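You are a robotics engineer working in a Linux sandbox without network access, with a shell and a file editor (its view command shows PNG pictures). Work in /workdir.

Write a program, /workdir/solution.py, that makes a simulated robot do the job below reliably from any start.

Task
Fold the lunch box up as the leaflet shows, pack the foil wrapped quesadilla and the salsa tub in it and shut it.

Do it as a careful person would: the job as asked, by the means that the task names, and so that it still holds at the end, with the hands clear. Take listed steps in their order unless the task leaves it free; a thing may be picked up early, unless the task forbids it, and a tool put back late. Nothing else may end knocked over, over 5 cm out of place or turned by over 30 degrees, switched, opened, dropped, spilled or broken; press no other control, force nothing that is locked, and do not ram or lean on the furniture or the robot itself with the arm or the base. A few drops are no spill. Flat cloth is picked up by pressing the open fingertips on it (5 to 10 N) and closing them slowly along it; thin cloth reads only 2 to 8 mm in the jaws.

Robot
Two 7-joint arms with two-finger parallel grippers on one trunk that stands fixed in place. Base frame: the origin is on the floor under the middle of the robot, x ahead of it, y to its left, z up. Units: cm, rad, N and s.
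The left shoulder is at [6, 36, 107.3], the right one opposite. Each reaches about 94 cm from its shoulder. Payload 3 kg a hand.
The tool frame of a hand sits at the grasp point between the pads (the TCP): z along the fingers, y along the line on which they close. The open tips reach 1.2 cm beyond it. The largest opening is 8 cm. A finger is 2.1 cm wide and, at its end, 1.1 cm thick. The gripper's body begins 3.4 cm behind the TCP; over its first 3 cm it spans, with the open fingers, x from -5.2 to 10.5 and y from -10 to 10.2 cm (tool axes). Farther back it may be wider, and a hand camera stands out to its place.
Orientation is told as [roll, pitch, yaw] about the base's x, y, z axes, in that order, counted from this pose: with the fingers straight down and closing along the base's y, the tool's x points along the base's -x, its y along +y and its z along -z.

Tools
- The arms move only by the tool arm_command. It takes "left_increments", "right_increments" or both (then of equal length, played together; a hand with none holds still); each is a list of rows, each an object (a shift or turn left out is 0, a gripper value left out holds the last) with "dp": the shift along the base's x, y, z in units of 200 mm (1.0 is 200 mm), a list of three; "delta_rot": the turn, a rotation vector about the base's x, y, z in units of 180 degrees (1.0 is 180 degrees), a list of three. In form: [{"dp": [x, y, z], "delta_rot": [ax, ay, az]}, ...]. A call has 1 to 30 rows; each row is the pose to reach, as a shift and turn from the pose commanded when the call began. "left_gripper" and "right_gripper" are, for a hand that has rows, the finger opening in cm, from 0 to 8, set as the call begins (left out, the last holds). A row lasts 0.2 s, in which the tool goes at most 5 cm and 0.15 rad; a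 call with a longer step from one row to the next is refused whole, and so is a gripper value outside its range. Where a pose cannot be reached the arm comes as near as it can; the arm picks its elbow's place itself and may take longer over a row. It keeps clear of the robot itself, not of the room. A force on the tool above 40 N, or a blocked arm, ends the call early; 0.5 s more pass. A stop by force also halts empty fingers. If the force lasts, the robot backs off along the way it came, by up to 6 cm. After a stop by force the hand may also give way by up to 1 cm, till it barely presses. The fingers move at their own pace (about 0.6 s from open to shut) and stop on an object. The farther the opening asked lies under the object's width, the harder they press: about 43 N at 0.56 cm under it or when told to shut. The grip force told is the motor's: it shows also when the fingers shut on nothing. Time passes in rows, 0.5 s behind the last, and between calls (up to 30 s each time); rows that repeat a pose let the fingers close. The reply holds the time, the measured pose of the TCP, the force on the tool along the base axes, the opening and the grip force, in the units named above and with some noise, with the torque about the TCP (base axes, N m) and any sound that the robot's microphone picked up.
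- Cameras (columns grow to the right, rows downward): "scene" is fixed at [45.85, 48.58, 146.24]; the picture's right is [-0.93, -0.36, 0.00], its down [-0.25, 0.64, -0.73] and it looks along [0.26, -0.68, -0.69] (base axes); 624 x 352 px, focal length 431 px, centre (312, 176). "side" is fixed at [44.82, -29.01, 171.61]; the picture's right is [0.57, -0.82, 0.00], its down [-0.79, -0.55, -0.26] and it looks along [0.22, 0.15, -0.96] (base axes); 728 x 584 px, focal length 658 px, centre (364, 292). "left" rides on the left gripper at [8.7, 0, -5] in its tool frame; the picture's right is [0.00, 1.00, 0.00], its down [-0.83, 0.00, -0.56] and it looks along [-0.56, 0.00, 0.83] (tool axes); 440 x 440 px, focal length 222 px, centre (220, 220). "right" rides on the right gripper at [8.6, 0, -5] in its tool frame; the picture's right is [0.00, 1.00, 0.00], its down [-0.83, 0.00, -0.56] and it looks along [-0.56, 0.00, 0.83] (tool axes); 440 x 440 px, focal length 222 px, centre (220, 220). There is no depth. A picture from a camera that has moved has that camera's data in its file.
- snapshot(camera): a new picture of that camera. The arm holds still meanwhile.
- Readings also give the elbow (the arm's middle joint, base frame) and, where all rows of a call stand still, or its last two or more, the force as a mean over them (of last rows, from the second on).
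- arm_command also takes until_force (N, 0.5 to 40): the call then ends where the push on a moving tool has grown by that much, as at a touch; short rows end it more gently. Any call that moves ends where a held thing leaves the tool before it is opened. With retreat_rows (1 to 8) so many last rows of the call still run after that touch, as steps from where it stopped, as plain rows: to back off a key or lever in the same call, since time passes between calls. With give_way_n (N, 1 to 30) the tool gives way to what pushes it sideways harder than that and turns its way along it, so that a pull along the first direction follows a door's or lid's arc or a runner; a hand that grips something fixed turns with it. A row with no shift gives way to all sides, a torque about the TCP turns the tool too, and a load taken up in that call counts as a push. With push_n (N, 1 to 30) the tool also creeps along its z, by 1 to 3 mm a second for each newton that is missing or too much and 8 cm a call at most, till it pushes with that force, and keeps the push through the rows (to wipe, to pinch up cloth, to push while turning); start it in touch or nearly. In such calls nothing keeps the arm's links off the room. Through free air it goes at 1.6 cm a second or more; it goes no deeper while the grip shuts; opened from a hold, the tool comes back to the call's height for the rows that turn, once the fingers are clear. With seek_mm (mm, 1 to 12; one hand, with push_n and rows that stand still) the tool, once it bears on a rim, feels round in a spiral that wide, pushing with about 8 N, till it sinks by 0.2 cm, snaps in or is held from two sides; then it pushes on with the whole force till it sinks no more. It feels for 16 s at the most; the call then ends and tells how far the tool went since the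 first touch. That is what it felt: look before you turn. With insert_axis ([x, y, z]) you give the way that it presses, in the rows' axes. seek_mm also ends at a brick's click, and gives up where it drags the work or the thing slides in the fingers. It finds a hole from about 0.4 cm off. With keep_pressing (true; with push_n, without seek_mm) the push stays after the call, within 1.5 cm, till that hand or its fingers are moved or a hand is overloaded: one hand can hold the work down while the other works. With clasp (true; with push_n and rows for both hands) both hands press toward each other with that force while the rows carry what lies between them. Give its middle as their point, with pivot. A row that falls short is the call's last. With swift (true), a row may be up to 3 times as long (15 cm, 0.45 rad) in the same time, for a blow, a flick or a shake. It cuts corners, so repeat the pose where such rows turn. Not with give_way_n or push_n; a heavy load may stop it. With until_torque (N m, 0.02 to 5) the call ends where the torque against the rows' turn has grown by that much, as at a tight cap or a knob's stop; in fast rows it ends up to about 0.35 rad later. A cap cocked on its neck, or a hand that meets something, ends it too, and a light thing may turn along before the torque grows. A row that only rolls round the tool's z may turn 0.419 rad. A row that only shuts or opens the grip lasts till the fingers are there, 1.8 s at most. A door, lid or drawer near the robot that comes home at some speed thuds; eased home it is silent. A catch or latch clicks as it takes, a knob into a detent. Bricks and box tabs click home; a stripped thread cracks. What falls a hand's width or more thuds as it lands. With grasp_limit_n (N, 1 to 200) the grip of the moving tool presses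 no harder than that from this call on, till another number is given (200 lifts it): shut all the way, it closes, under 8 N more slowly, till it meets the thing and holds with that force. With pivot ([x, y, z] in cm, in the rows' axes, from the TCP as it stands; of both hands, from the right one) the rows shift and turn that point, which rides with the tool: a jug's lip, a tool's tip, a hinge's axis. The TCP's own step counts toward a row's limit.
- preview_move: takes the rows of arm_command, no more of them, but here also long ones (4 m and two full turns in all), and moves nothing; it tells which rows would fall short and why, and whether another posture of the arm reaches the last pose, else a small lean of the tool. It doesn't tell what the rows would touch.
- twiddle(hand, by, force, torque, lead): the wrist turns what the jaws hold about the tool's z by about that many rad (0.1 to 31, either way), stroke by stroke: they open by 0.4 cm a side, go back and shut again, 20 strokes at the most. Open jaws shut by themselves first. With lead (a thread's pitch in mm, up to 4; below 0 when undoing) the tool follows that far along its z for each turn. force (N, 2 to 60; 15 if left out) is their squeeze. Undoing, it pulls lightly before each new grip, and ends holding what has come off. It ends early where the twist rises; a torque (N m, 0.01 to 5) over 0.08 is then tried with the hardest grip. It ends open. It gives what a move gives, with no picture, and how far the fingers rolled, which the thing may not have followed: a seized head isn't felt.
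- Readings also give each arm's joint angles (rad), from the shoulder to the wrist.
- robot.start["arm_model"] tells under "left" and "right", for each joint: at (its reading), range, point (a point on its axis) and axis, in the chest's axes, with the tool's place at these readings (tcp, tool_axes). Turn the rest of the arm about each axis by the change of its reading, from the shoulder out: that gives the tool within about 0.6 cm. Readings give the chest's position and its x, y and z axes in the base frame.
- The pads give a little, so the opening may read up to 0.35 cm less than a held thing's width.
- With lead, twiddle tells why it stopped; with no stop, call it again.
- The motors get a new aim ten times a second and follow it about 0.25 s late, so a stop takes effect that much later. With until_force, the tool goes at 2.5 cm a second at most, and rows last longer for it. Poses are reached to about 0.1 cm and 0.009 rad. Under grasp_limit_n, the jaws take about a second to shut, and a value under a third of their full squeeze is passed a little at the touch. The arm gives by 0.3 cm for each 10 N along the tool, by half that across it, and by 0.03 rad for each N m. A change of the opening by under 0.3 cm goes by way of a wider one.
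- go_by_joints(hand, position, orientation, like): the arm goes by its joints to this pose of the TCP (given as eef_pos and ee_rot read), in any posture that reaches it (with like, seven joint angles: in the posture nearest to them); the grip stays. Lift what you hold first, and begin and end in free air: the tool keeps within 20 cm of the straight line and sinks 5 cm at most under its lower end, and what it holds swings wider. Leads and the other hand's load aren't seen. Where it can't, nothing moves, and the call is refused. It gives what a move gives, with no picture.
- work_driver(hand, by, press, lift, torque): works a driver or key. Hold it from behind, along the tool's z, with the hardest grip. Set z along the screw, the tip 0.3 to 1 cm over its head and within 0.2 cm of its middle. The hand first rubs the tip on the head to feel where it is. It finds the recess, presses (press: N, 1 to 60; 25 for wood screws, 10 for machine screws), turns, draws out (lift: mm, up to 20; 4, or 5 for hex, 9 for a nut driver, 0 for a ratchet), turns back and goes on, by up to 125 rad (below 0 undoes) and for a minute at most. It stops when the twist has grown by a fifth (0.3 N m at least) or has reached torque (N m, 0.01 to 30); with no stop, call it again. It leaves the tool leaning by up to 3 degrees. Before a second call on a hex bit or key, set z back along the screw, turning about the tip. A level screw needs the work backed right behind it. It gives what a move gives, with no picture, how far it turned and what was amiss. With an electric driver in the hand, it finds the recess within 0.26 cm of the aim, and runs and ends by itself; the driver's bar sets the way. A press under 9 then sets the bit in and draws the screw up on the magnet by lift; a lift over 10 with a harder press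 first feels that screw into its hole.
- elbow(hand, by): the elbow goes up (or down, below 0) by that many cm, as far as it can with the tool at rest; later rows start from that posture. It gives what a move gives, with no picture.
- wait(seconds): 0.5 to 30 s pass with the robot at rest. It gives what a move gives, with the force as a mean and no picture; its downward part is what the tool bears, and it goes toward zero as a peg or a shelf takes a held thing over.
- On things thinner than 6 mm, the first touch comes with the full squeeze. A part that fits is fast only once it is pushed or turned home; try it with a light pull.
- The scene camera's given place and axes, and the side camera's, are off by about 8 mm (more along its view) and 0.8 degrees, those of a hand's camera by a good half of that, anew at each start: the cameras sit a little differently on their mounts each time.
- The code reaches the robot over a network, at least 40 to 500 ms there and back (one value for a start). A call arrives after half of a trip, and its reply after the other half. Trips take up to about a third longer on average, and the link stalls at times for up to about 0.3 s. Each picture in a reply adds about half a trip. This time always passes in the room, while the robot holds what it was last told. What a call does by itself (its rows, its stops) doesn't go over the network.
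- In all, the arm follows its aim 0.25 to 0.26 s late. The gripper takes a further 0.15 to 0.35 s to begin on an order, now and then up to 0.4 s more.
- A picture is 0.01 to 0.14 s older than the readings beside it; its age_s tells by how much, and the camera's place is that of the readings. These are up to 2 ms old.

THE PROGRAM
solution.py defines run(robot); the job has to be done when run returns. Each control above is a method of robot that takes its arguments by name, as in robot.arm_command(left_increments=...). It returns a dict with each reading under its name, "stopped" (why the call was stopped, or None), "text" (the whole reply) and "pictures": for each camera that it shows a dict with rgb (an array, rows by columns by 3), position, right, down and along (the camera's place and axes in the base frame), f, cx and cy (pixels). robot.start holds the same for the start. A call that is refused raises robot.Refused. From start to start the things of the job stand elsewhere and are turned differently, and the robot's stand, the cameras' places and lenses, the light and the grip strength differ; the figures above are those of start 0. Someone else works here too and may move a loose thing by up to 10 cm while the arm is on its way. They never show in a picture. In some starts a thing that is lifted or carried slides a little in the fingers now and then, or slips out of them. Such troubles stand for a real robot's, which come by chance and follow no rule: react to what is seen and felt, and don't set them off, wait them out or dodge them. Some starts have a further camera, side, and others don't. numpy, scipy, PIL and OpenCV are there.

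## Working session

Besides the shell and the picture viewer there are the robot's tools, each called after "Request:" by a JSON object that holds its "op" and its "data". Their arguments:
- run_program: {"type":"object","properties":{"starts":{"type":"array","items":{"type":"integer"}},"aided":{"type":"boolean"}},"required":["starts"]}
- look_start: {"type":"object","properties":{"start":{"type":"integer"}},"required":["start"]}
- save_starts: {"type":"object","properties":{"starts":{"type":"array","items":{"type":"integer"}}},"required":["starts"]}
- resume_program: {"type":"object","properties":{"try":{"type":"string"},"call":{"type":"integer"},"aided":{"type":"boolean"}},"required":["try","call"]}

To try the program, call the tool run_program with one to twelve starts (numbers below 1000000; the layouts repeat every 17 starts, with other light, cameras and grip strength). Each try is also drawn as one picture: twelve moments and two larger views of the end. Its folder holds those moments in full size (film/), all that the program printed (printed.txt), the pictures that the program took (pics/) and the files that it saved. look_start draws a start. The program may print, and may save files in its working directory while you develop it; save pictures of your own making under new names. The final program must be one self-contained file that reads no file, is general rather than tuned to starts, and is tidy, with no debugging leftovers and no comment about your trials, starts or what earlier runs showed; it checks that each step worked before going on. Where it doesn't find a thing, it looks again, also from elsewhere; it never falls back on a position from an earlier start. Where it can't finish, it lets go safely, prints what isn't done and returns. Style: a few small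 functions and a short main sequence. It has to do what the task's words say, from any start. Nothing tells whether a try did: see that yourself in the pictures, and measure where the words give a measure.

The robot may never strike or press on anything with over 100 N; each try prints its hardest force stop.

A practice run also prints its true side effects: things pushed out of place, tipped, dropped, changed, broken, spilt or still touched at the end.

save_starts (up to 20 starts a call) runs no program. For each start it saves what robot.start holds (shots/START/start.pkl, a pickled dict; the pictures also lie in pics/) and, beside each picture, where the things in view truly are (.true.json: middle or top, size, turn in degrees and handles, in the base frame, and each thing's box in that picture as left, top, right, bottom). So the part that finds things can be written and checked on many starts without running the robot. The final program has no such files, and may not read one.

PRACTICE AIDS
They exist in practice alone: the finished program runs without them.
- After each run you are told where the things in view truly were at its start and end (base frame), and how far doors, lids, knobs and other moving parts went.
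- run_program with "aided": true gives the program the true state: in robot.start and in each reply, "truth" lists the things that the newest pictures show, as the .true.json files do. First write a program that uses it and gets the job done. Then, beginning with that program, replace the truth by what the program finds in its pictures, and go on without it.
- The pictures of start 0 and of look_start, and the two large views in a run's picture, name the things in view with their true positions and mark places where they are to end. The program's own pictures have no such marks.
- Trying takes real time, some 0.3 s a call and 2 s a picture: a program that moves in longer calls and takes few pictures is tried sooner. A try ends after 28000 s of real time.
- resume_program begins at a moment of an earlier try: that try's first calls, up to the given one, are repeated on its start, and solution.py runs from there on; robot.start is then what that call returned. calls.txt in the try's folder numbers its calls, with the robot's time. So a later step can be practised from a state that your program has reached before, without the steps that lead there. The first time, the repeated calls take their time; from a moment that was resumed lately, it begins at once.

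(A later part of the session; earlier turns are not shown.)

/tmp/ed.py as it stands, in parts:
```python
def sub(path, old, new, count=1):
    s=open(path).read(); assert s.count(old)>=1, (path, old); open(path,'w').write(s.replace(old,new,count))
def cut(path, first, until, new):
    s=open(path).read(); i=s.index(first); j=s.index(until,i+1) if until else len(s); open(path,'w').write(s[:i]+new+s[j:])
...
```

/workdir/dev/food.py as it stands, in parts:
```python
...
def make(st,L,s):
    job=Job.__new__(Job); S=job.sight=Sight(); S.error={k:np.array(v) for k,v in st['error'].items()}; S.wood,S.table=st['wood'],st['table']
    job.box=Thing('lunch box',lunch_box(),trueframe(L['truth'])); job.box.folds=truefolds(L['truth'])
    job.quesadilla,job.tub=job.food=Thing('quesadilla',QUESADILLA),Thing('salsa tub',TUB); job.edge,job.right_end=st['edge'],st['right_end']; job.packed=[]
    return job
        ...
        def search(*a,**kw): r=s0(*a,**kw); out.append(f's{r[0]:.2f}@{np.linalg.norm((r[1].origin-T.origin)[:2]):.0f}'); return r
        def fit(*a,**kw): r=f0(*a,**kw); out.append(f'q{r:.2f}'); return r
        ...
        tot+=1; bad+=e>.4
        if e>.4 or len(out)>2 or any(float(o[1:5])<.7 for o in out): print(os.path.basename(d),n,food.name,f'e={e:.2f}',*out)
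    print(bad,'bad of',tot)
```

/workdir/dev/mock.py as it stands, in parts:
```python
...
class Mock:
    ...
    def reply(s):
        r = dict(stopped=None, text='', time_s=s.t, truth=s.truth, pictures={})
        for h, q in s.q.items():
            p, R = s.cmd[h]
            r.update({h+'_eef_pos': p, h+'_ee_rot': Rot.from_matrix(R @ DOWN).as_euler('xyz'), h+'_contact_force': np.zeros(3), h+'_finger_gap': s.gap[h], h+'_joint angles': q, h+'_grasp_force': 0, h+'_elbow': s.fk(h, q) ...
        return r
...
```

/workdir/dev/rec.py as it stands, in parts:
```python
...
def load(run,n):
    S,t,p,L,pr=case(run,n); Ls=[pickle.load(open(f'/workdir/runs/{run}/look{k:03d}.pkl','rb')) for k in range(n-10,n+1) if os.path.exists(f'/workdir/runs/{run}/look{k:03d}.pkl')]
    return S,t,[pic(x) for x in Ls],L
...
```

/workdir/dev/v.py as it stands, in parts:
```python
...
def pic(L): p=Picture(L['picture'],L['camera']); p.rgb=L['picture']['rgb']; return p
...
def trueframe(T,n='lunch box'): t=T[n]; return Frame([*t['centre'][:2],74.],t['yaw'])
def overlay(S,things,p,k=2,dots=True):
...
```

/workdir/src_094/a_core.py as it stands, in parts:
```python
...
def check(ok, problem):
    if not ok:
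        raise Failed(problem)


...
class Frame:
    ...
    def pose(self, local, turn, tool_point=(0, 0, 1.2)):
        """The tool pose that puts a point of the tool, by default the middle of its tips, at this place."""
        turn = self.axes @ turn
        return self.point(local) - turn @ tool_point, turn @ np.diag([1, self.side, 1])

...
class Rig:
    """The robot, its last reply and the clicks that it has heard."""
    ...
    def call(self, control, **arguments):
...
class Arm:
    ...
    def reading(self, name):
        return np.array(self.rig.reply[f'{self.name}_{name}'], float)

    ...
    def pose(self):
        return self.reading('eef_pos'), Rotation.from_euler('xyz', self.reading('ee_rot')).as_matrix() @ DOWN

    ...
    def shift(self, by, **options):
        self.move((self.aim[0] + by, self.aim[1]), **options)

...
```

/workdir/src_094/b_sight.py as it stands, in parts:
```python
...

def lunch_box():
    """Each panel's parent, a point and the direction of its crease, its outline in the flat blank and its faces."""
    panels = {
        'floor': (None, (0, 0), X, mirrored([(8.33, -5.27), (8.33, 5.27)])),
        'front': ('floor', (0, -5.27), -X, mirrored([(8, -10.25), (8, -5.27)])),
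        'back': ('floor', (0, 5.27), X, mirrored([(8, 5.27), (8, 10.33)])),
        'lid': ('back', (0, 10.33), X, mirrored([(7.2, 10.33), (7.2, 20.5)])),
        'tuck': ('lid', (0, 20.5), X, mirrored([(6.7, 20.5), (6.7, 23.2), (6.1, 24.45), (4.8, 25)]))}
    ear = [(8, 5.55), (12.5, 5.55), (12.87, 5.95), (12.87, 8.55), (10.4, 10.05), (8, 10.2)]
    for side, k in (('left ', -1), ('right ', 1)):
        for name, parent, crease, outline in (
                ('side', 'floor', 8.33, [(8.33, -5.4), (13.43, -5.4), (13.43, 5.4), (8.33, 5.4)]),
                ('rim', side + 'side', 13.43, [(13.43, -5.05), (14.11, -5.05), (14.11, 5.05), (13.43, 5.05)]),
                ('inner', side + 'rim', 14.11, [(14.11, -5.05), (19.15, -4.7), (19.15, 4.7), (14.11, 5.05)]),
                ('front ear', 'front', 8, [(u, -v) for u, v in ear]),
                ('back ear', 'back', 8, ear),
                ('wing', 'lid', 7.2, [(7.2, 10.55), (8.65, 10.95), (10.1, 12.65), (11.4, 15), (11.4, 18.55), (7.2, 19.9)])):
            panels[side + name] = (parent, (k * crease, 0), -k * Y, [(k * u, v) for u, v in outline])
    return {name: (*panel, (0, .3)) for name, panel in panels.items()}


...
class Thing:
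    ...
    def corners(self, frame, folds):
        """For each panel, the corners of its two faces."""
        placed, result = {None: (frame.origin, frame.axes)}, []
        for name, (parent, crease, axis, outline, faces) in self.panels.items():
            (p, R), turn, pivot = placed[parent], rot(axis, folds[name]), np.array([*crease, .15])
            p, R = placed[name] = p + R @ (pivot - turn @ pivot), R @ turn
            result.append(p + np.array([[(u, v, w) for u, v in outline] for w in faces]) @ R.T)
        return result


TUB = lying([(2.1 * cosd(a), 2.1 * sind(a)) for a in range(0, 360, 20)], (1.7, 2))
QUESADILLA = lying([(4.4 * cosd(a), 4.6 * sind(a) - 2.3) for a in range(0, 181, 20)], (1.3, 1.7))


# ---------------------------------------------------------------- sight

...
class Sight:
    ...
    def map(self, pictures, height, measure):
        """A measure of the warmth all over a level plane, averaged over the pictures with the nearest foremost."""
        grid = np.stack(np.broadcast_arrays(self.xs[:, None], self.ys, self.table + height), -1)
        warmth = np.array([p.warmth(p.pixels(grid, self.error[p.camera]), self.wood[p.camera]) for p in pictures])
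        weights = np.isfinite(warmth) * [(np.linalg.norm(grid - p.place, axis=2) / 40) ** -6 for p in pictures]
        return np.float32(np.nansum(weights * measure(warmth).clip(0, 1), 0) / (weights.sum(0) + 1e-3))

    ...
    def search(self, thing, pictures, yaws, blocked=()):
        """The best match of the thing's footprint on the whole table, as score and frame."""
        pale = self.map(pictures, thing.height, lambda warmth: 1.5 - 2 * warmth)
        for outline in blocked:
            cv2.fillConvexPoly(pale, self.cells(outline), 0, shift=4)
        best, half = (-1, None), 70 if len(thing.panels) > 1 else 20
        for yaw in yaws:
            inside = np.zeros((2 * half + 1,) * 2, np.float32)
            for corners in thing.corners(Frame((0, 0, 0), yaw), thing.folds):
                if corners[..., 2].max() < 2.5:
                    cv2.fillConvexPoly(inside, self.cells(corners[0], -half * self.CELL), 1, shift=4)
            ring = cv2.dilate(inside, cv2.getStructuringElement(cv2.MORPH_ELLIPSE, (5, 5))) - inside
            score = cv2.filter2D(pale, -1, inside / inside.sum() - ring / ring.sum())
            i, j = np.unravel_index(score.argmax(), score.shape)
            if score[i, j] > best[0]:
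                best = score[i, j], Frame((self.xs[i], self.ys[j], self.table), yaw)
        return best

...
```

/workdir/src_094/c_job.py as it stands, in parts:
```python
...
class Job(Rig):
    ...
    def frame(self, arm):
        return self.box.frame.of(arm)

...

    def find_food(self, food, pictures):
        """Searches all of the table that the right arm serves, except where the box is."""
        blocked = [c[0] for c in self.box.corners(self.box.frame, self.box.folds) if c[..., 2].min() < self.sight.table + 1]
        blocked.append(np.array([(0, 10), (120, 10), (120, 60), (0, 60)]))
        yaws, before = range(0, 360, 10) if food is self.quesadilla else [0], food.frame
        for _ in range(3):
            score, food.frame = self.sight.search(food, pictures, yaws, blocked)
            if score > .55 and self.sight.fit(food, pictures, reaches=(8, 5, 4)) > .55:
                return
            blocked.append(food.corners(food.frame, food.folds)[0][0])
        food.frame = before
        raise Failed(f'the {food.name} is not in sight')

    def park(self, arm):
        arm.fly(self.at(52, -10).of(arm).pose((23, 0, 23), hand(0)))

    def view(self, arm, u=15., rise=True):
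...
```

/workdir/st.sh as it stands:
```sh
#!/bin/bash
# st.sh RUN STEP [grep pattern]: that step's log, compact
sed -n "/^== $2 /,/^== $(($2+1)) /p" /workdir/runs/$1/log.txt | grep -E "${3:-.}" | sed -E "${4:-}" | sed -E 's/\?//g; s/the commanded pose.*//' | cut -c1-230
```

```bash
cd /workdir; cat > /tmp/e1.py <<'EOF'
exec(open('/workdir/dev/ed.py').read())
cut(C, '    def find_food(self', '    def park(self', '''    def find_food(self, food, pictures):
        """Searches all of the table that the right arm serves, except where the box is."""
        panels = self.box.corners(self.box.frame, self.box.folds)
        blocked = [corners[0] for corners in panels if corners[..., 2].min() < self.sight.table + 1]
        blocked += [rectangle(0, 120, 10, 60), rectangle(0, 120, -90, self.right_end), rectangle(0, self.edge, -90, 60)]
        yaws, before, found = range(0, 360, 10) if food is self.quesadilla else [0], food.frame, []
        for _ in range(4):
            score, food.frame = self.sight.search(food, pictures, yaws, blocked)
            blocked.append(food.outline)
            found.append((self.sight.fit(food, pictures, reaches=(8, 5, 4)) * (score > .3), food.frame))
            if found[-1][0] > .75:
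                break
        match, food.frame = max((.55, before), *found, key=lambda result: result[0])
        check(food.frame is not before, f'the {food.name} is not in sight')

''')
sub(B, '''def lunch_box():''', '''def rectangle(x0, x1, y0, y1):
    return np.array([(x0, y0), (x1, y0), (x1, y1), (x0, y1)])


def lunch_box():''')
sub(B, '''        return result


TUB''', '''        return result

    @property
    def outline(self):
        return self.corners(self.frame, self.folds)[0][0]


TUB''')
EOF
python3 /tmp/e1.py; cat dev/ed.py; time python3 dev/food.py 092,093,094
```

```text
def sub(path, old, new, count=1):
    s=open(path).read(); assert s.count(old)>=1, (path, old); open(path,'w').write(s.replace(old,new,count))
def cut(path, first, until, new):
    s=open(path).read(); i=s.index(first); j=s.index(until,i+1) if until else len(s); open(path,'w').write(s[:i]+new+s[j:])
A,B,C,D=[f'/workdir/src/{n}.py' for n in ('a_core','b_sight','c_job','d_steps')]
092_start15 25 quesadilla e=0.09 s0.57@0 q0.88
092_start15 38 quesadilla e=0.09 s0.66@0 q0.88
092_start15 355 quesadilla e=0.10 s0.62@0 q0.88
092_start15 389 salsa tub e=0.07 s0.69@0 q0.86
092_start5 38 quesadilla e=0.11 s0.63@0 q0.85
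092_start5 351 quesadilla e=0.09 s0.60@0 q0.85
092_start6 360 quesadilla e=0.19 s0.65@0 q0.83
092_start7 26 quesadilla e=0.25 s0.90@0 q0.73 s0.55@13 q0.00 s0.32@13 q0.00 s0.26@10 q0.00
092_start9 357 quesadilla e=0.25 s0.65@0 q0.88
094_start34 371 quesadilla e=0.04 s0.68@0 q0.88
094_start36 41 quesadilla e=0.13 s0.67@0 q0.83
094_start37 353 quesadilla e=0.07 s0.64@0 q0.88
094_start41 26 quesadilla e=0.19 s0.87@0 q0.73 s0.51@12 q0.00 s0.31@10 q0.00 s0.23@12 q0.00
094_start42 39 quesadilla e=0.06 s0.67@0 q0.88
094_start42 347 quesadilla e=0.07 s0.66@0 q0.88
094_start43 407 salsa tub e=0.32 s0.45@1 q0.74 s0.10@10 q0.00 s0.04@7 q0.00 s0.02@6 q0.14
094_start44 353 quesadilla e=0.03 s0.53@1 q0.85
094_start44 382 quesadilla e=99.00 s0.55@2 q0.54 s0.61@6 q0.02 s0.45@4 q0.00 s0.44@8 q0.23
094_start44 410 quesadilla e=0.03 s0.55@1 q0.83
094_start44 418 quesadilla e=0.03 s0.57@0 q0.85
094_start44 423 quesadilla e=0.06 s0.54@0 q0.77
094_start44 451 quesadilla e=0.04 s0.55@0 q0.79
094_start46 410 quesadilla e=0.18 s0.67@1 q0.88
094_start48 27 quesadilla e=0.19 s0.59@0 q0.85
094_start48 35 quesadilla e=0.24 s0.85@0 q0.71 s0.42@26 q0.00 s0.36@8 q0.09 s0.30@21 q0.00
094_start48 52 quesadilla e=0.14 s0.67@0 q0.85
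094_start48 370 quesadilla e=0.15 s0.62@0 q0.88
1 bad of 133
real	0m54.493s
user	0m44.630s
sys	0m3.302s
```

```bash
cd /workdir; cat dev/v.py | head -40; ./st.sh 094_start44 12 | head -60
```

```text
import pickle, glob, time, sys
from PIL import Image
exec(open('/workdir/src/a_core.py').read()+open('/workdir/src/b_sight.py').read())
np.set_printoptions(precision=2, suppress=True, linewidth=200)
def looks(d): return [pickle.load(open(f,'rb')) for f in sorted(glob.glob(f'/workdir/runs/{d}/look*.pkl'))]
def pic(L): p=Picture(L['picture'],L['camera']); p.rgb=L['picture']['rgb']; return p
NAMES={'front':'front wall','back':'back wall','lid':'lid','tuck':'tuck flap',**{f'{s} {a}':f'{s} {b}' for s in('left','right') for a,b in (('side','outer wall'),('rim','wall top'),('inner','inner wall'),('front ear','front ear'),('back ear','back ear'),('wing','lid wing'))}}
def truefolds(T): return {'floor':0.,**{k:T.get('lunch box '+v,{}).get('now',0.) for k,v in NAMES.items()}}
def trueframe(T,n='lunch box'): t=T[n]; return Frame([*t['centre'][:2],74.],t['yaw'])
def overlay(S,things,p,k=2,dots=True):
    im=cv2.resize(p.rgb,None,fx=k,fy=k,interpolation=cv2.INTER_CUBIC)
    for t in things:
        C=t.corners(t.frame,t.folds); s,tg,n=S.edges(C,p,3)
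        for c in C: cv2.polylines(im,[np.int32(16*((p.pixels(c[1],S.error[p.camera]).clip(-2000,2000)+.5)*k-.5))],True,(0,90,255),1,cv2.LINE_AA,4)
        at=p.pixels(on_edges(C,s),S.error[p.camera]); q=at+s[:,3:]*(tg-(at*s[:,3:]).sum(1))[:,None]
        if dots:
            for x in q: cv2.circle(im,tuple(map(int,((x+.5)*k-.5)*16)),16,(255,0,0),-1,cv2.LINE_AA,4)
    return im
def case(run, n, name='lunc'):
    """sight, thing (prior), picture, look for the fit after call n"""
    pr=pickle.load(open(f'/workdir/runs/{run}/fit{n:03d}_{name}.pkl','rb')); L=pickle.load(open(f'/workdir/runs/{run}/look{n:03d}.pkl','rb'))
    S=Sight(); S.error,S.wood,S.table=pr['error'],pr['wood'],pr['table']
    t=Thing(pr['thing'],{'lunc':lunch_box(),'ques':QUESADILLA,'sals':TUB}[name]); t.frame=Frame(pr['frame'][:3],pr['frame'][3]); t.folds.update(pr['folds'])
    return S,t,pic(L),L,pr
== 12 pack t 586.8
[348] pack:3 l[8.7 -5.8 24.5] F[0.2 0.5 0.3] g2.46 | BW=86 FW=87 LBE=89 LFE=89 LIW=87 LOW=89 LWT=92 RBE=89 RFE=89 RIW=90 ROW=89 RWT=89 @48.1,-5.1,-90 Q[48.8, -44.0, 74.8]-19 T[57.4, -40.6, 75.0]97
[349] pack:3 l[17.5 2.1 24.2] F[0.0 0.0 1.0] g2.46 | BW=86 FW=87 LBE=89 LFE=89 LIW=87 LOW=89 LWT=92 RBE=89 RFE=89 RIW=90 ROW=89 RWT=89 @48.1,-5.1,-90 Q[48.8, -44.0, 74.8]-19 T[57.4, -40.6, 75.0]97
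[350] pick:13 r[14.9 1.9 24.2] F[-0.2 -0.2 0.1] g7.37 | BW=86 FW=87 LBE=89 LFE=89 LIW=87 LOW=89 LWT=92 RBE=89 RFE=89 RIW=90 ROW=89 RWT=89 @48.1,-5.1,-90 Q[48.8, -44.0, 74.8]-19 T[57.4, -40.6, 75.0]97
[351] pick:13 r[35.1 0.2 14.0] F[0.6 0.1 0.8] g7.37 | BW=86 FW=87 LBE=89 LFE=89 LIW=87 LOW=89 LWT=92 RBE=89 RFE=89 RIW=90 ROW=89 RWT=89 @48.1,-5.1,-90 Q[48.8, -44.0, 74.8]-19 T[57.4, -40.6, 75.0]97
[352] pick:13 r[34.9 0.3 11.2] F[-0.3 0.0 0.1] g7.37 | BW=86 FW=87 LBE=89 LFE=89 LIW=87 LOW=89 LWT=92 RBE=89 RFE=89 RIW=90 ROW=89 RWT=89 @48.1,-5.1,-90 Q[48.8, -44.0, 74.8]-19 T[57.4, -40.6, 75.0]97
[353] pick:14 | BW=86 FW=87 LBE=89 LFE=89 LIW=87 LOW=89 LWT=92 RBE=89 RFE=89 RIW=90 ROW=89 RWT=89 @48.1,-5.1,-90 Q[48.8, -44.0, 74.8]-19 T[57.4, -40.6, 75.0]97
   FAILED pick:14 the quesadilla is not in sight
[354] clear_hands:7 l[17.5 2.1 24.2] F[-0.3 -0.3 -0.6] g4.97 r[35.0 0.3 11.2] F[0.1 0.7 0.8] g7.37 | BW=86 FW=87 LBE=89 LFE=89 LIW=87 LOW=89 LWT=92 RBE=89 RFE=89 RIW=90 ROW=89 RWT=89 @48.1,-5.1,-90 Q[48.8, -44.0, 74.8]-19 T[57.4, 
[355] clear_hands:8 l[17.5 2.1 25.3] F[0.1 1.0 -0.2] g4.97 | BW=86 FW=87 LBE=89 LFE=89 LIW=87 LOW=89 LWT=92 RBE=89 RFE=89 RIW=90 ROW=89 RWT=89 @48.1,-5.1,-90 Q[48.8, -44.0, 74.8]-19 T[57.4, -40.6, 75.0]97
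[356] clear_hands:9 l[17.4 2.0 31.4] F[-0.8 0.1 -0.3] g4.97 | BW=86 FW=87 LBE=89 LFE=89 LIW=87 LOW=89 LWT=92 RBE=89 RFE=89 RIW=90 ROW=89 RWT=89 @48.1,-5.1,-90 Q[48.8, -44.0, 74.8]-19 T[57.4, -40.6, 75.0]97
[357] clear_hands:10 | BW=86 FW=87 LBE=89 LFE=89 LIW=87 LOW=89 LWT=92 RBE=89 RFE=89 RIW=90 ROW=89 RWT=89 @48.1,-5.1,-90 Q[48.8, -44.0, 74.8]-19 T[57.4, -40.6, 75.0]97
[358] clear_hands:7 r[35.0 0.3 11.2] F[-0.0 -0.1 -0.1] g7.96 | BW=86 FW=87 LBE=89 LFE=89 LIW=87 LOW=89 LWT=92 RBE=89 RFE=89 RIW=90 ROW=89 RWT=89 @48.1,-5.1,-90 Q[48.8, -44.0, 74.8]-19 T[57.4, -40.6, 75.0]97
[359] clear_hands:8 r[35.0 0.2 12.0] F[-0.7 0.0 0.5] g7.96 | BW=86 FW=87 LBE=89 LFE=89 LIW=87 LOW=89 LWT=92 RBE=89 RFE=89 RIW=90 ROW=89 RWT=89 @48.1,-5.1,-90 Q[48.8, -44.0, 74.8]-19 T[57.4, -40.6, 75.0]97
[360] clear_hands:9 r[35.1 0.1 17.9] F[0.2 -0.1 -0.5] g7.96 | BW=86 FW=87 LBE=89 LFE=89 LIW=87 LOW=89 LWT=92 RBE=89 RFE=89 RIW=90 ROW=89 RWT=89 @48.1,-5.1,-90 Q[48.8, -44.0, 74.8]-19 T[57.4, -40.6, 75.0]97
[361] clear_hands:10 r[35.2 0.2 23.7] F[-1.1 1.4 0.4] g7.96 | BW=86 FW=87 LBE=89 LFE=89 LIW=87 LOW=89 LWT=92 RBE=89 RFE=89 RIW=90 ROW=89 RWT=89 @48.1,-5.1,-90 Q[48.8, -44.0, 74.8]-19 T[57.4, -40.6, 75.0]97
[362] survey:5 l[17.3 1.9 31.5] F[-0.3 0.5 0.4] g7.97 | BW=86 FW=87 LBE=89 LFE=89 LIW=87 LOW=89 LWT=92 RBE=89 RFE=89 RIW=90 ROW=89 RWT=89 @48.1,-5.1,-90 Q[48.8, -44.0, 74.8]-19 T[57.4, -40.6, 75.0]97
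[363] survey:5 l[14.2 1.9 29.2] F[-0.1 -0.4 0.1] g7.97 r[35.2 0.2 23.8] F[-0.9 -0.4 0.5] g7.96 | BW=86 FW=87 LBE=89 LFE=89 LIW=87 LOW=89 LWT=92 RBE=89 RFE=89 RIW=90 ROW=89 RWT=89 @48.1,-5.1,-90 Q[48.8, -44.0, 74.8]-19 T[57.4, -40.
[364] survey:5 r[35.0 0.2 29.2] F[-0.1 0.2 0.0] g7.96 | BW=86 FW=87 LBE=89 LFE=89 LIW=87 LOW=89 LWT=92 RBE=89 RFE=89 RIW=90 ROW=89 RWT=89 @48.1,-5.1,-90 Q[48.8, -44.0, 74.8]-19 T[57.4, -40.6, 75.0]97
[365] survey:5 r[23.9 1.9 29.2] F[-0.3 -0.1 -1.0] g7.96 | BW=86 FW=87 LBE=89 LFE=89 LIW=87 LOW=89 LWT=92 RBE=89 RFE=89 RIW=90 ROW=89 RWT=89 @48.1,-5.1,-90 Q[48.8, -44.0, 74.8]-19 T[57.4, -40.6, 75.0]97
[366] survey:8 l[14.1 2.0 29.2] F[0.0 0.0 0.2] g7.97 r[23.9 1.9 29.1] F[-0.3 -0.2 1.6] g7.96 | BW=86 FW=87 LBE=89 LFE=89 LIW=87 LOW=89 LWT=92 RBE=89 RFE=89 RIW=90 ROW=89 RWT=89 @48.1,-5.1,-90 Q[48.8, -44.0, 74.8]-19 T[57.4, -40.6,
[367] survey:10 | BW=86 FW=87 LBE=89 LFE=89 LIW=87 LOW=89 LWT=92 RBE=89 RFE=89 RIW=90 ROW=89 RWT=89 @48.1,-5.1,-90 Q[48.8, -44.0, 74.8]-19 T[57.4, -40.6, 75.0]97
[368] survey:10 | BW=86 FW=87 LBE=89 LFE=89 LIW=87 LOW=89 LWT=92 RBE=89 RFE=89 RIW=90 ROW=89 RWT=89 @48.1,-5.1,-90 Q[48.8, -44.0, 74.8]-19 T[57.4, -40.6, 75.0]97
[369] survey:8 l[14.1 2.0 29.2] F[-0.7 -0.3 0.8] g7.97 r[23.9 2.0 29.2] F[0.7 -0.4 0.0] g7.96 | BW=86 FW=87 LBE=89 LFE=89 LIW=87 LOW=89 LWT=92 RBE=89 RFE=89 RIW=90 ROW=89 RWT=89 @48.1,-5.1,-90 Q[48.8, -44.0, 74.8]-19 T[57.4, -40.6
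[370] survey:10 | BW=86 FW=87 LBE=89 LFE=89 LIW=87 LOW=89 LWT=92 RBE=89 RFE=89 RIW=90 ROW=89 RWT=89 @48.1,-5.1,-90 Q[48.8, -44.0, 74.8]-19 T[57.4, -40.6, 75.0]97
[371] survey:10 | BW=86 FW=87 LBE=89 LFE=89 LIW=87 LOW=89 LWT=92 RBE=89 RFE=89 RIW=90 ROW=89 RWT=89 @48.1,-5.1,-90 Q[48.8, -44.0, 74.8]-19 T[57.4, -40.6, 75.0]97
[372] survey:8 l[14.1 1.9 29.2] F[-0.0 0.1 -0.5] g7.97 r[23.9 1.9 29.2] F[0.1 -0.0 1.0] g7.96 | BW=86 FW=87 LBE=89 LFE=89 LIW=87 LOW=89 LWT=92 RBE=89 RFE=89 RIW=90 ROW=89 RWT=89 @48.1,-5.1,-90 Q[48.8, -44.0, 74.8]-19 T[57.4, -40.6
[373] survey:10 | BW=86 FW=87 LBE=89 LFE=89 LIW=87 LOW=89 LWT=92 RBE=89 RFE=89 RIW=90 ROW=89 RWT=89 @48.1,-5.1,-90 Q[48.8, -44.0, 74.8]-19 T[57.4, -40.6, 75.0]97
[374] survey:10 | BW=86 FW=87 LBE=89 LFE=89 LIW=87 LOW=89 LWT=92 RBE=89 RFE=89 RIW=90 ROW=89 RWT=89 @48.1,-5.1,-90 Q[48.8, -44.0, 74.8]-19 T[57.4, -40.6, 75.0]97
[375] survey:8 l[14.1 1.9 29.2] F[-0.5 -0.1 0.2] g7.97 r[23.9 1.9 29.1] F[-0.2 -0.2 -0.5] g7.96 | BW=86 FW=87 LBE=89 LFE=89 LIW=87 LOW=89 LWT=92 RBE=89 RFE=89 RIW=90 ROW=89 RWT=89 @48.1,-5.1,-90 Q[48.8, -44.0, 74.8]-19 T[57.4, -40
[376] survey:10 | BW=86 FW=87 LBE=89 LFE=89 LIW=87 LOW=89 LWT=92 RBE=89 RFE=89 RIW=90 ROW=89 RWT=89 @48.1,-5.1,-90 Q[48.8, -44.0, 74.8]-19 T[57.4, -40.6, 75.0]97
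[377] survey:10 | BW=86 FW=87 LBE=89 LFE=89 LIW=87 LOW=89 LWT=92 RBE=89 RFE=89 RIW=90 ROW=89 RWT=89 @48.1,-5.1,-90 Q[48.8, -44.0, 74.8]-19 T[57.4, -40.6, 75.0]97
   FIT recover lunch box True [ 0.06 -0.04  0.  ] 0 front 89/87 back 87/86 lid 0/0 left side 89/89 right side 90/89
   FIT recover:9 quesadilla q=0.95 err [0.05 0.06 0.  ] -0.0 prior [-0.  0.]
   FIT recover:9 salsa tub q=0.96 err [-0.05  0.03  0.  ] -97.2 prior [-0.17  0.22]
[378] pack:3 l[17.4 1.9 24.2] F[0.7 -0.2 0.0] g7.97 | BW=86 FW=87 LBE=89 LFE=89 LIW=87 LOW=89 LWT=92 RBE=89 RFE=89 RIW=90 ROW=89 RWT=89 @48.1,-5.1,-90 Q[48.8, -44.0, 74.8]-19 T[57.4, -40.6, 75.0]97
[379] pick:13 r[23.9 1.9 29.1] F[-0.3 -0.6 -1.3] g7.36 | BW=86 FW=87 LBE=89 LFE=89 LIW=87 LOW=89 LWT=92 RBE=89 RFE=89 RIW=90 ROW=89 RWT=89 @48.1,-5.1,-90 Q[48.8, -44.0, 74.8]-19 T[57.4, -40.6, 75.0]97
[380] pick:13 r[35.1 0.3 14.0] F[0.1 1.3 -0.2] g7.36 | BW=86 FW=87 LBE=89 LFE=89 LIW=87 LOW=89 LWT=92 RBE=89 RFE=89 RIW=90 ROW=89 RWT=89 @48.1,-5.1,-90 Q[48.8, -44.0, 74.8]-19 T[57.4, -40.6, 75.0]97
[381] pick:13 r[34.9 0.0 10.8] F[0.6 -0.2 -0.1] g7.36 | BW=86 FW=87 LBE=89 LFE=89 LIW=87 LOW=89 LWT=92 RBE=89 RFE=89 RIW=90 ROW=89 RWT=89 @48.1,-5.1,-90 Q[48.8, -44.0, 74.8]-19 T[57.4, -40.6, 75.0]97
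[382] pick:14 | BW=86 FW=87 LBE=89 LFE=89 LIW=87 LOW=89 LWT=92 RBE=89 RFE=89 RIW=90 ROW=89 RWT=89 @48.1,-5.1,-90 Q[48.8, -44.0, 74.8]-19 T[57.4, -40.6, 75.0]97
   FAILED pick:14 the quesadilla is not in sight
[383] clear_hands:7 r[34.9 0.1 10.9] F[-0.6 0.6 0.1] g7.36 | BW=86 FW=87 LBE=89 LFE=89 LIW=87 LOW=89 LWT=92 RBE=89 RFE=89 RIW=90 ROW=89 RWT=89 @48.1,-5.1,-90 Q[48.8, -44.0, 74.8]-19 T[57.4, -40.6, 75.0]97
[384] clear_hands:8 l[17.5 2.0 25.3] F[-0.6 -0.0 0.4] g7.97 | BW=86 FW=87 LBE=89 LFE=89 LIW=87 LOW=89 LWT=92 RBE=89 RFE=89 RIW=90 ROW=89 RWT=89 @48.1,-5.1,-90 Q[48.8, -44.0, 74.8]-19 T[57.4, -40.6, 75.0]97
[385] clear_hands:9 l[17.3 1.9 31.3] F[-1.4 0.2 0.1] g7.97 | BW=86 FW=87 LBE=89 LFE=89 LIW=87 LOW=89 LWT=92 RBE=89 RFE=89 RIW=90 ROW=89 RWT=89 @48.1,-5.1,-90 Q[48.8, -44.0, 74.8]-19 T[57.4, -40.6, 75.0]97
[386] clear_hands:10 | BW=86 FW=87 LBE=89 LFE=89 LIW=87 LOW=89 LWT=92 RBE=89 RFE=89 RIW=90 ROW=89 RWT=89 @48.1,-5.1,-90 Q[48.8, -44.0, 74.8]-19 T[57.4, -40.6, 75.0]97
[387] clear_hands:7 r[34.9 0.1 10.9] F[-0.9 0.4 0.0] g7.96 | BW=86 FW=87 LBE=89 LFE=89 LIW=87 LOW=89 LWT=92 RBE=89 RFE=89 RIW=90 ROW=89 RWT=89 @48.1,-5.1,-90 Q[48.8, -44.0, 74.8]-19 T[57.4, -40.6, 75.0]97
[388] clear_hands:8 r[35.0 0.0 11.8] F[0.9 0.3 -0.1] g7.96 | BW=86 FW=87 LBE=89 LFE=89 LIW=87 LOW=89 LWT=92 RBE=89 RFE=89 RIW=90 ROW=89 RWT=89 @48.1,-5.1,-90 Q[48.8, -44.0, 74.8]-19 T[57.4, -40.6, 75.0]97
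[389] clear_hands:9 r[35.1 0.0 17.9] F[0.1 0.3 -1.2] g7.96 | BW=86 FW=87 LBE=89 LFE=89 LIW=87 LOW=89 LWT=92 RBE=89 RFE=89 RIW=90 ROW=89 RWT=89 @48.1,-5.1,-90 Q[48.8, -44.0, 74.8]-19 T[57.4, -40.6, 75.0]97
[390] clear_hands:10 r[35.0 0.1 24.2] F[-0.1 0.4 -0.2] g7.96 | BW=86 FW=87 LBE=89 LFE=89 LIW=87 LOW=89 LWT=92 RBE=89 RFE=89 RIW=90 ROW=89 RWT=89 @48.1,-5.1,-90 Q[48.8, -44.0, 74.8]-19 T[57.4, -40.6, 75.0]97
[391] survey:5 l[14.2 1.9 29.2] F[-0.5 0.2 -0.5] g7.97 | BW=86 FW=87 LBE=89 LFE=89 LIW=87 LOW=89 LWT=92 RBE=89 RFE=89 RIW=90 ROW=89 RWT=89 @48.1,-5.1,-90 Q[48.8, -44.0, 74.8]-19 T[57.4, -40.6, 75.0]97
[392] survey:5 r[35.0 0.2 29.5] F[0.6 0.8 -0.4] g7.96 | BW=86 FW=87 LBE=89 LFE=89 LIW=87 LOW=89 LWT=92 RBE=89 RFE=89 RIW=90 ROW=89 RWT=89 @48.1,-5.1,-90 Q[48.8, -44.0, 74.8]-19 T[57.4, -40.6, 75.0]97
[393] survey:5 r[23.9 1.9 29.2] F[-0.1 0.2 -0.4] g7.96 | BW=86 FW=87 LBE=89 LFE=89 LIW=87 LOW=89 LWT=92 RBE=89 RFE=89 RIW=90 ROW=89 RWT=89 @48.1,-5.1,-90 Q[48.8, -44.0, 74.8]-19 T[57.4, -40.6, 75.0]97
[394] survey:8 l[14.1 1.9 29.1] F[0.5 0.7 -0.4] g7.97 r[24.0 2.0 29.2] F[0.2 0.5 0.0] g7.96 | BW=86 FW=87 LBE=89 LFE=89 LIW=87 LOW=89 LWT=92 RBE=89 RFE=89 RIW=90 ROW=89 RWT=89 @48.1,-5.1,-90 Q[48.8, -44.0, 74.8]-19 T[57.4, -40.6, 
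[395] survey:10 | BW=86 FW=87 LBE=89 LFE=89 LIW=87 LOW=89 LWT=92 RBE=89 RFE=89 RIW=90 ROW=89 RWT=89 @48.1,-5.1,-90 Q[48.8, -44.0, 74.8]-19 T[57.4, -40.6, 75.0]97
[396] survey:10 | BW=86 FW=87 LBE=89 LFE=89 LIW=87 LOW=89 LWT=92 RBE=89 RFE=89 RIW=90 ROW=89 RWT=89 @48.1,-5.1,-90 Q[48.8, -44.0, 74.8]-19 T[57.4, -40.6, 75.0]97
[397] survey:8 l[14.1 2.0 29.2] F[1.0 -0.3 0.2] g7.97 r[23.9 1.9 29.1] F[-0.1 0.9 -1.1] g7.96 | BW=86 FW=87 LBE=89 LFE=89 LIW=87 LOW=89 LWT=92 RBE=89 RFE=89 RIW=90 ROW=89 RWT=89 @48.1,-5.1,-90 Q[48.8, -44.0, 74.8]-19 T[57.4, -40.6
[398] survey:10 | BW=86 FW=87 LBE=89 LFE=89 LIW=87 LOW=89 LWT=92 RBE=89 RFE=89 RIW=90 ROW=89 RWT=89 @48.1,-5.1,-90 Q[48.8, -44.0, 74.8]-19 T[57.4, -40.6, 75.0]97
[399] survey:10 | BW=86 FW=87 LBE=89 LFE=89 LIW=87 LOW=89 LWT=92 RBE=89 RFE=89 RIW=90 ROW=89 RWT=89 @48.1,-5.1,-90 Q[48.8, -44.0, 74.8]-19 T[57.4, -40.6, 75.0]97
[400] survey:8 l[14.0 1.9 29.2] F[-0.7 0.2 0.0] g7.97 r[23.9 1.8 29.3] F[0.7 0.7 -0.8] g7.96 | BW=86 FW=87 LBE=89 LFE=89 LIW=87 LOW=89 LWT=92 RBE=89 RFE=89 RIW=90 ROW=89 RWT=89 @48.1,-5.1,-90 Q[48.8, -44.0, 74.8]-19 T[57.4, -40.6,
[401] survey:10 | BW=86 FW=87 LBE=89 LFE=89 LIW=87 LOW=89 LWT=92 RBE=89 RFE=89 RIW=90 ROW=89 RWT=89 @48.1,-5.1,-90 Q[48.8, -44.0, 74.8]-19 T[57.4, -40.6, 75.0]97
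```

```bash
cd /workdir; cat > /tmp/v1.py <<'EOF'
import sys; sys.argv=['x']
exec(open('/workdir/dev/food.py').read().split("if __name__")[0])
d='/workdir/runs/094_start44'; st=eval(open(d+'/state01.txt').read()); ims=[]
for n in (382,353):
    L=pickle.load(open(f'{d}/look{n}.pkl','rb')); job=make(st,L,12); food=job.quesadilla; food.frame=trueframe(L['truth'],'foil wrapped quesadilla')
    p=pic(L); im=overlay(job.sight,[food],p,1)
    w=np.uint8(np.clip(1+(p.colour-st['wood']['right'])/.4,0,1.5)*170)
    ims.append(np.hstack([im,np.dstack([w]*3)]))
    S=job.sight; sc,food.frame=S.search(food,[p],range(0,360,10)); print(sc,food.frame.origin,food.frame.yaw,trueframe(L['truth'],'foil wrapped quesadilla').yaw, S.fit(food,[p],reaches=(8,5,4)), food.frame.origin,food.frame.yaw)
Image.fromarray(np.vstack(ims)).save('/tmp/o.png')
EOF
python3 /tmp/v1.py
```

```text
0.54837734 [ 47.2 -44.   74. ] 20 -19.0 0.5416666666666666 [ 47.78 -43.92  74.  ] 11.353238723078903
0.5372564 [ 43.6 -56.   74. ] 50 -19.0 0.0 [ 43.6 -56.   74. ] 50.0
```

View /tmp/o.png

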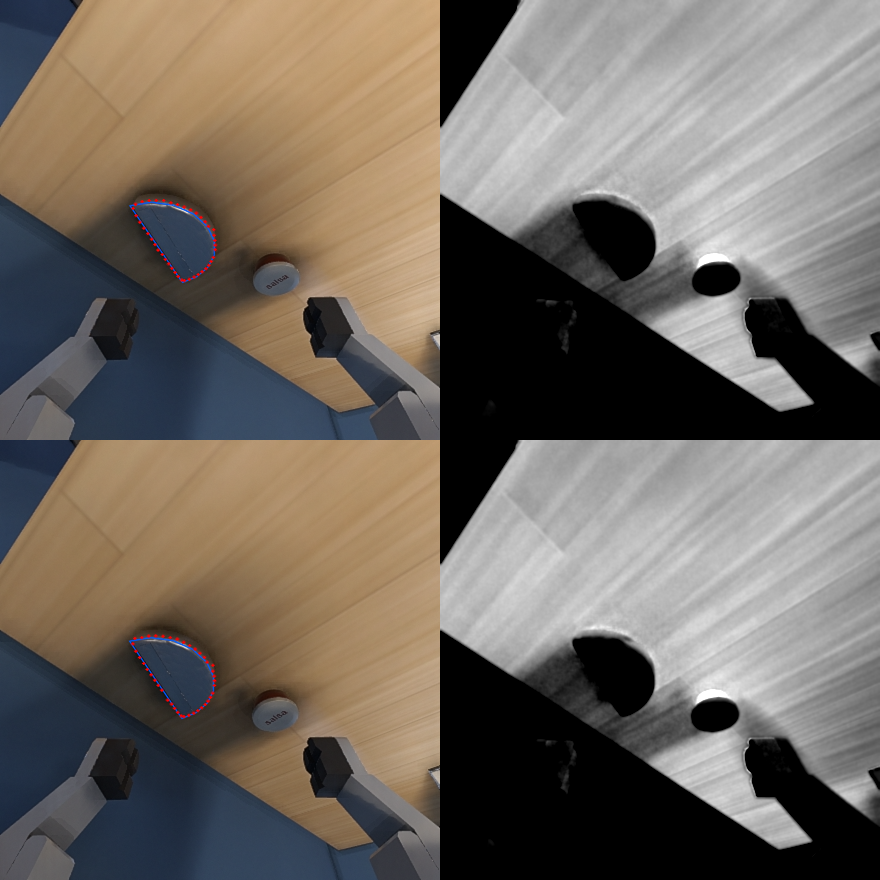

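```bash
cd /workdir; cat > /tmp/e2.py <<'EOF'
exec(open('/workdir/dev/ed.py').read())
sub(B, '''        pale = self.map(pictures, thing.height, lambda warmth: 1.5 - 2 * warmth)
''', '''        large = len(thing.panels) > 1
        pale = self.map(pictures, thing.height, lambda warmth: 1.5 - 2 * warmth if large else .65 - .7 * warmth)
''')
sub(B, "70 if len(thing.panels) > 1 else 20", "70 if large else 20")
EOF
python3 /tmp/e2.py; sed -i 's/float(o\[1:5\])<.7 for o in out/float(o[1:5])<(.7 if o[0]=="q" else .45) for o in out/' dev/food.py; time python3 dev/food.py 092,093,094
```

```text
092_start1 45 salsa tub e=0.10 s0.59@8 q0.55 s0.51@0 q0.86
092_start10 26 salsa tub e=0.02 s0.62@12 q0.46 s0.51@0 q0.86
092_start10 33 salsa tub e=0.01 s0.64@8 q0.60 s0.55@0 q0.86
092_start10 37 salsa tub e=0.02 s0.62@9 q0.50 s0.54@0 q0.86
092_start6 43 salsa tub e=0.11 s0.59@14 q0.47 s0.51@0 q0.86
092_start7 26 quesadilla e=0.25 s0.81@0 q0.73 s0.28@14 q0.00 s0.18@12 q0.00 s0.16@9 q0.00
092_start9 26 salsa tub e=0.26 s0.54@7 q0.50 s0.50@0 q0.86
094_start41 26 quesadilla e=0.19 s0.79@0 q0.73 s0.23@12 q0.00 s0.17@10 q0.00 s0.15@16 q0.00
094_start43 27 salsa tub e=0.18 s0.62@6 q0.66 s0.58@0 q0.86
094_start43 407 salsa tub e=0.32 s0.32@1 q0.74 s0.08@8 q0.00 s0.09@11 q0.00 s0.05@17 q0.00
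094_start45 33 quesadilla e=0.13 s0.44@0 q0.77
094_start48 35 quesadilla e=0.24 s0.76@0 q0.71 s0.34@26 q0.00 s0.24@8 q0.09 s0.16@21 q0.00
0 bad of 133
real	0m52.720s
user	0m44.796s
sys	0m2.994s
```

```bash
cd /workdir; cat > /tmp/e3.py <<'EOF'
exec(open('/workdir/dev/ed.py').read())
cut(C, '    def find_food(self', '    def park(self', '''    def find_food(self, food, pictures):
        """Searches all of the table that the right arm serves, except where the other things are."""
        panels = self.box.corners(self.box.frame, self.box.folds)
        blocked = [corners[0] for corners in panels if corners[..., 2].min() < self.sight.table + 1]
        blocked += [other.outline for other in self.food if other.frame and other not in (food, *self.packed)]
        blocked += [rectangle(0, 120, 10, 60), rectangle(0, 120, -90, self.right_end), rectangle(0, self.edge, -90, 60)]
        yaws, before, found = range(0, 360, 10) if food is self.quesadilla else [0], food.frame, []
        for _ in range(4):
            score, food.frame = self.sight.search(food, pictures, yaws, blocked)
            blocked.append(food.outline)
            found.append((self.sight.fit(food, pictures, reaches=(8, 5, 4)) * (score > .2), food.frame))
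            if found[-1][0] > .75:
                break
        _, food.frame = max((.58, before), *found, key=lambda result: result[0])
        check(food.frame is not before, f'the {food.name} is not in sight')

''')
EOF
python3 /tmp/e3.py; cat > dev/food2.py <<'EOF'
import sys; A_=sys.argv[1]; sys.argv=['x']
exec(open('/workdir/dev/food.py').read().split("if __name__")[0])
for d in sorted(sum([glob.glob(f'/workdir/runs/{r}_start*') for r in A_.split(',')],[])):
    st=eval(open(d+'/state01.txt').read()); Ls=[pickle.load(open(f,'rb')) for f in sorted(glob.glob(d+'/look*.pkl'))[:8]]
    job=make(st,Ls[-1],0); out=[]; s0,f0=job.sight.search,job.sight.fit
    def search(*a,**kw): r=s0(*a,**kw); out.append(f's{r[0]:.2f}'); return r
    def fit(*a,**kw): r=f0(*a,**kw); out.append(f'q{r:.2f}'); return r
    job.sight.search,job.sight.fit=search,fit
    for food,nm in zip(job.food,('foil wrapped quesadilla','salsa tub')):
        T=trueframe(Ls[-1]['truth'],nm)
        try: job.find_food(food,[pic(L) for L in Ls]); out.append(f'e={np.linalg.norm((food.frame.origin-T.origin)[:2]):.2f}')
        except Failed: out.append('FAIL')
    print(os.path.basename(d),*out)
EOF
(python3 dev/food.py 092,093,094 > /tmp/f1.txt &  python3 dev/food2.py 092,094; wait; cat /tmp/f1.txt)
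```

```text
092_start1 s0.78 q0.95 e=0.10 s0.48 q0.96 e=0.05
092_start10 s0.73 q0.96 e=0.23 s0.46 q0.96 e=0.13
092_start11 s0.77 q0.94 e=0.07 s0.52 q0.94 e=0.13
092_start12 s0.75 q0.96 e=0.07 s0.47 q0.96 e=0.08
092_start15 s0.66 q0.97 e=0.06 s0.60 q0.96 e=0.07
092_start16 s0.62 q0.91 e=0.19 s0.60 q0.94 e=0.11
092_start4 s0.78 q0.96 e=0.13 s0.50 q0.96 e=0.08
092_start5 s0.74 q0.97 e=0.04 s0.50 q0.96 e=0.03
092_start6 s0.62 q0.59 s0.53 q0.97 e=0.14 s0.51 q0.96 e=0.04
092_start7 s0.78 q0.93 e=0.07 s0.48 q0.93 e=0.10
092_start8 s0.70 q0.97 e=0.02 s0.50 q0.88 e=0.12
092_start9 s0.66 q0.94 e=0.13 s0.47 q0.96 e=0.09
094_start34 s0.51 q0.97 e=0.05 s0.48 q0.95 e=0.02
094_start36 s0.55 q0.96 e=0.11 s0.58 q0.96 e=0.03
094_start37 s0.61 q0.96 e=0.19 s0.56 q0.96 e=0.04
094_start40 s0.56 q0.97 e=0.08 s0.52 q0.96 e=0.04
094_start41 s0.74 q0.96 e=0.21 s0.47 q0.93 e=0.18
094_start42 s0.66 q0.97 e=0.04 s0.48 q0.86 e=0.17
094_start43 s0.74 q0.97 e=0.10 s0.56 q0.96 e=0.05
094_start44 s0.79 q0.96 e=0.08 s0.44 q0.96 e=0.08
094_start45 s0.71 q0.97 e=0.08 s0.51 q0.94 e=0.10
094_start46 s0.77 q0.96 e=0.07 s0.48 q0.96 e=0.09
094_start47 s0.81 q0.91 e=0.09 s0.55 q0.95 e=0.06
094_start48 s0.64 q0.96 e=0.13 s0.54 q0.96 e=0.06
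092_start7 26 quesadilla e=0.25 s0.81@0 q0.73 s0.28@14 q0.00 s0.18@12 q0.00 s0.16@9 q0.00
094_start41 26 quesadilla e=0.19 s0.79@0 q0.73 s0.23@12 q0.00 s0.17@10 q0.00 s0.15@16 q0.00
094_start43 407 salsa tub e=0.32 s0.32@1 q0.74 s0.08@8 q0.00 s0.09@11 q0.00 s0.05@17 q0.00
094_start45 33 quesadilla e=0.13 s0.44@0 q0.77
094_start48 35 quesadilla e=0.24 s0.76@0 q0.71 s0.34@26 q0.00 s0.24@8 q0.09 s0.16@21 q0.00
0 bad of 133
```

```bash
cd /workdir; sed -i 's/max((.58, before)/max((.64, before)/' src/c_job.py; for s in 36 43; do echo "## $s"; grep -n -B7 -A1 -m1 "blocked" runs/094_start$s/log.txt | sed -E 's/\| BW.*@/@/; s/\| FW.*@/@/' | cut -c1-420; done; grep -n "elbow" dev/m2.py dev/mock*.py | head
```

```text
## 36
172-[150] clear_hands:8 l[3.8 -14.6 4.8] F[-1.0 -1.1 0.1] g0.01 r[5.3 0.3 1.6] F[0.4 4.1 22.7] g7.98 @45.0,-9.8,-106
173-[151] clear_hands:9 l[4.3 -16.6 10.4] F[0.9 -0.2 0.3] g0.01 r[5.3 0.3 1.6] F[-0.7 4.2 23.8] g7.98 @45.0,-9.8,-106
174-[152] clear_hands:10 l[4.3 -16.4 23.9] F[0.1 -0.2 0.4] g0.01 r[5.3 0.3 1.6] F[0.7 4.4 21.5] g7.98 @45.0,-9.8,-106
175-[153] clear_hands:7 r[5.3 0.3 1.6] F[-0.3 3.0 23.3] g7.98 @45.0,-9.8,-106
176-[154] clear_hands:8 l[4.3 -16.2 23.8] F[0.1 0.4 0.3] g0.01 r[5.5 0.1 1.7] F[-1.0 -0.3 -0.5] g8.03 @44.9,-9.8,-106
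177-[155] clear_hands:9 r[6.2 0.3 7.5] F[0.8 -0.1 -0.1] g8.03 @44.9,-9.8,-106
178-[156] clear_hands:10 r[5.9 0.2 15.5] F[1.0 0.3 -0.8] g8.03 @44.9,-9.8,-106
179:   STOP stopped in row 4 (right hand): the arm was blocked (forearm on something outside); the commanded pose is now the measured one | side); the commanded pose is now the measured one 0.4 -0.3 0.6 2.7 -0.0 0.4 -0.6 -1.2 0.4 1.6 2.6 -0.6 0.5 -0.6
180-   FAILED check:2 stopped in row 4 (right hand): the arm was blocked (forearm on something outside); the commanded pose is now the measured one
## 43
460-[408] clear_hands:7 l[17.5 1.9 24.2] F[-0.5 0.2 -0.1] g4.97 @48.4,-4.9,-90 Q(2.0,0.7,1.1) T[35.3, -48.7, 75.0]172
461-[409] clear_hands:8 l[17.5 1.9 25.2] F[0.6 -0.3 -0.3] g4.97 @48.4,-4.9,-90 Q(2.0,0.7,1.1) T[35.3, -48.7, 75.0]172
462-[410] clear_hands:9 l[17.6 1.8 31.1] F[-0.0 0.3 0.0] g4.97 @48.4,-4.9,-90 Q(2.0,0.7,1.1) T[35.3, -48.7, 75.0]172
463-[411] clear_hands:10 @48.4,-4.9,-90 Q(2.0,0.7,1.1) T[35.3, -48.7, 75.0]172
464-[412] clear_hands:7 r[35.7 -13.3 11.0] F[0.3 0.9 -1.0] g7.94 @48.4,-4.9,-90 Q(2.0,0.7,1.1) T[35.3, -48.7, 75.0]172
465-[413] clear_hands:8 r[35.6 -13.3 12.0] F[0.2 -1.0 -0.1] g7.94 @48.4,-4.9,-90 Q(2.0,0.7,1.1) T[35.3, -48.7, 75.0]172
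466-[414] clear_hands:9 r[35.7 -13.3 13.5] F[0.1 0.6 -0.2] g7.94 @48.4,-4.9,-90 Q(2.0,0.7,1.1) T[35.3, -48.7, 75.0]172
467:   STOP stopped in row 3 (right hand): the arm was blocked (forearm on something outside); the commanded pose is now the measured one | side); the commanded pose is now the measured one 1.6 -0.2 -1.0 2.3 -0.2 1.0 -0.9 0.3 -0.4 -0.7 3.0 -0.5 0.5 1.6
468-   FAILED check:2 stopped in row 3 (right hand): the arm was blocked (forearm on something outside); the commanded pose is now the measured one
dev/m2.py:27:    RIGHT={7:-58,8:-63,11:-63,16:-58}.get(st%17,RIGHT); job=Job(m); REPORT.clear(); m.check(); Y0=m.worst['elbow']
dev/m2.py:43:        for k,v,bad in (('arms',w['arms'],w['arms'][0]<3.8),('ymin',(w['elbow'],),w['elbow']<RIGHT+.5 and not ('survey' in W and w['elbow']>Y0-1) and not (m.cmd['right'][0][1]-12.1<w['elbow'])),('lim',w['lim'],w['lim'][0]<.1),('j6',(w.get('j6',9),),w.get('j6',9)<.15 and control=='arm_command'),('err',(-w['err'],),w['err']>.3),('speed',(-w['speed'],),w['speed']>.27)):
dev/m2.py:47:            print('      ',W,control[:2],*[f'{h[0]} {m.cmd[h][0]} q{m.q[h]}' for h in m.q if h+'_increments' in a or a.get('hand')==h], w['arms'][0], w['elbow'])
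dev/mock.py:1:"""kinematic stand-in for the robot: postures, joint limits, elbow, arm-arm distance"""
dev/mock.py:14:    def reset(s): s.worst = dict(arms=(99,), elbow=99, lim=(9,), err=0, speed=0)
dev/mock.py:37:        cap('elbow', E-6*a[3], E+6*a[3], 6); cap('fore', W-34*f, W-21*f, 6); cap('fork', W-20*f+6*a6, W+8*a6, 4.8); cap('l6', W-2*a6, W+5*a6, 5.2)
dev/mock.py:46:        w = s.worst; w['arms'] = min(w['arms'], s.apart()); n, c, r = s.balls('right', s.q['right']); w['elbow'] = min(w['elbow'], round((c[:, 1]-r).min(), 1))
dev/mock.py:54:            r.update({h+'_eef_pos': p, h+'_ee_rot': Rot.from_matrix(R @ DOWN).as_euler('xyz'), h+'_contact_force': np.zeros(3), h+'_finger_gap': s.gap[h], h+'_joint angles': q, h+'_grasp_force': 0, h+'_elbow': s.fk(h, q)[4][3], h+'_wrist_torque': np.zeros(3)})
```

```bash
cd /workdir; cat > /tmp/t.py <<'EOF'

def run(robot):
    np.set_printoptions(precision=2, suppress=True)
    rig = Rig(robot); arm = rig.right
    def show(t): print(t, arm.pose[0], arm.reading('elbow'), arm.reading('joint angles'), rig.reply['time_s'])
    show('start')
    print(rig.call('elbow', hand='right', by=30), rig.reply['text'][:200]); show('elbow')
    for _ in range(4):
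        arm.shift(4.2 * Z); show('up')
    print(rig.call('elbow', hand='right', by=30), rig.reply['text'][:200]); show('elbow')
    print(rig.call('elbow', hand='right', by=30), rig.reply['text'][:200]); show('elbow')
EOF
./mk2.sh src/a_core.py /tmp/t.py; sed -n 154,157p runs/094_start36/calls.txt | cut -c1-150
```

```text
154 280.7 s arm_command
155 282.2 s arm_command
156 284.3 s arm_command
157 285.4 s arm_command
```

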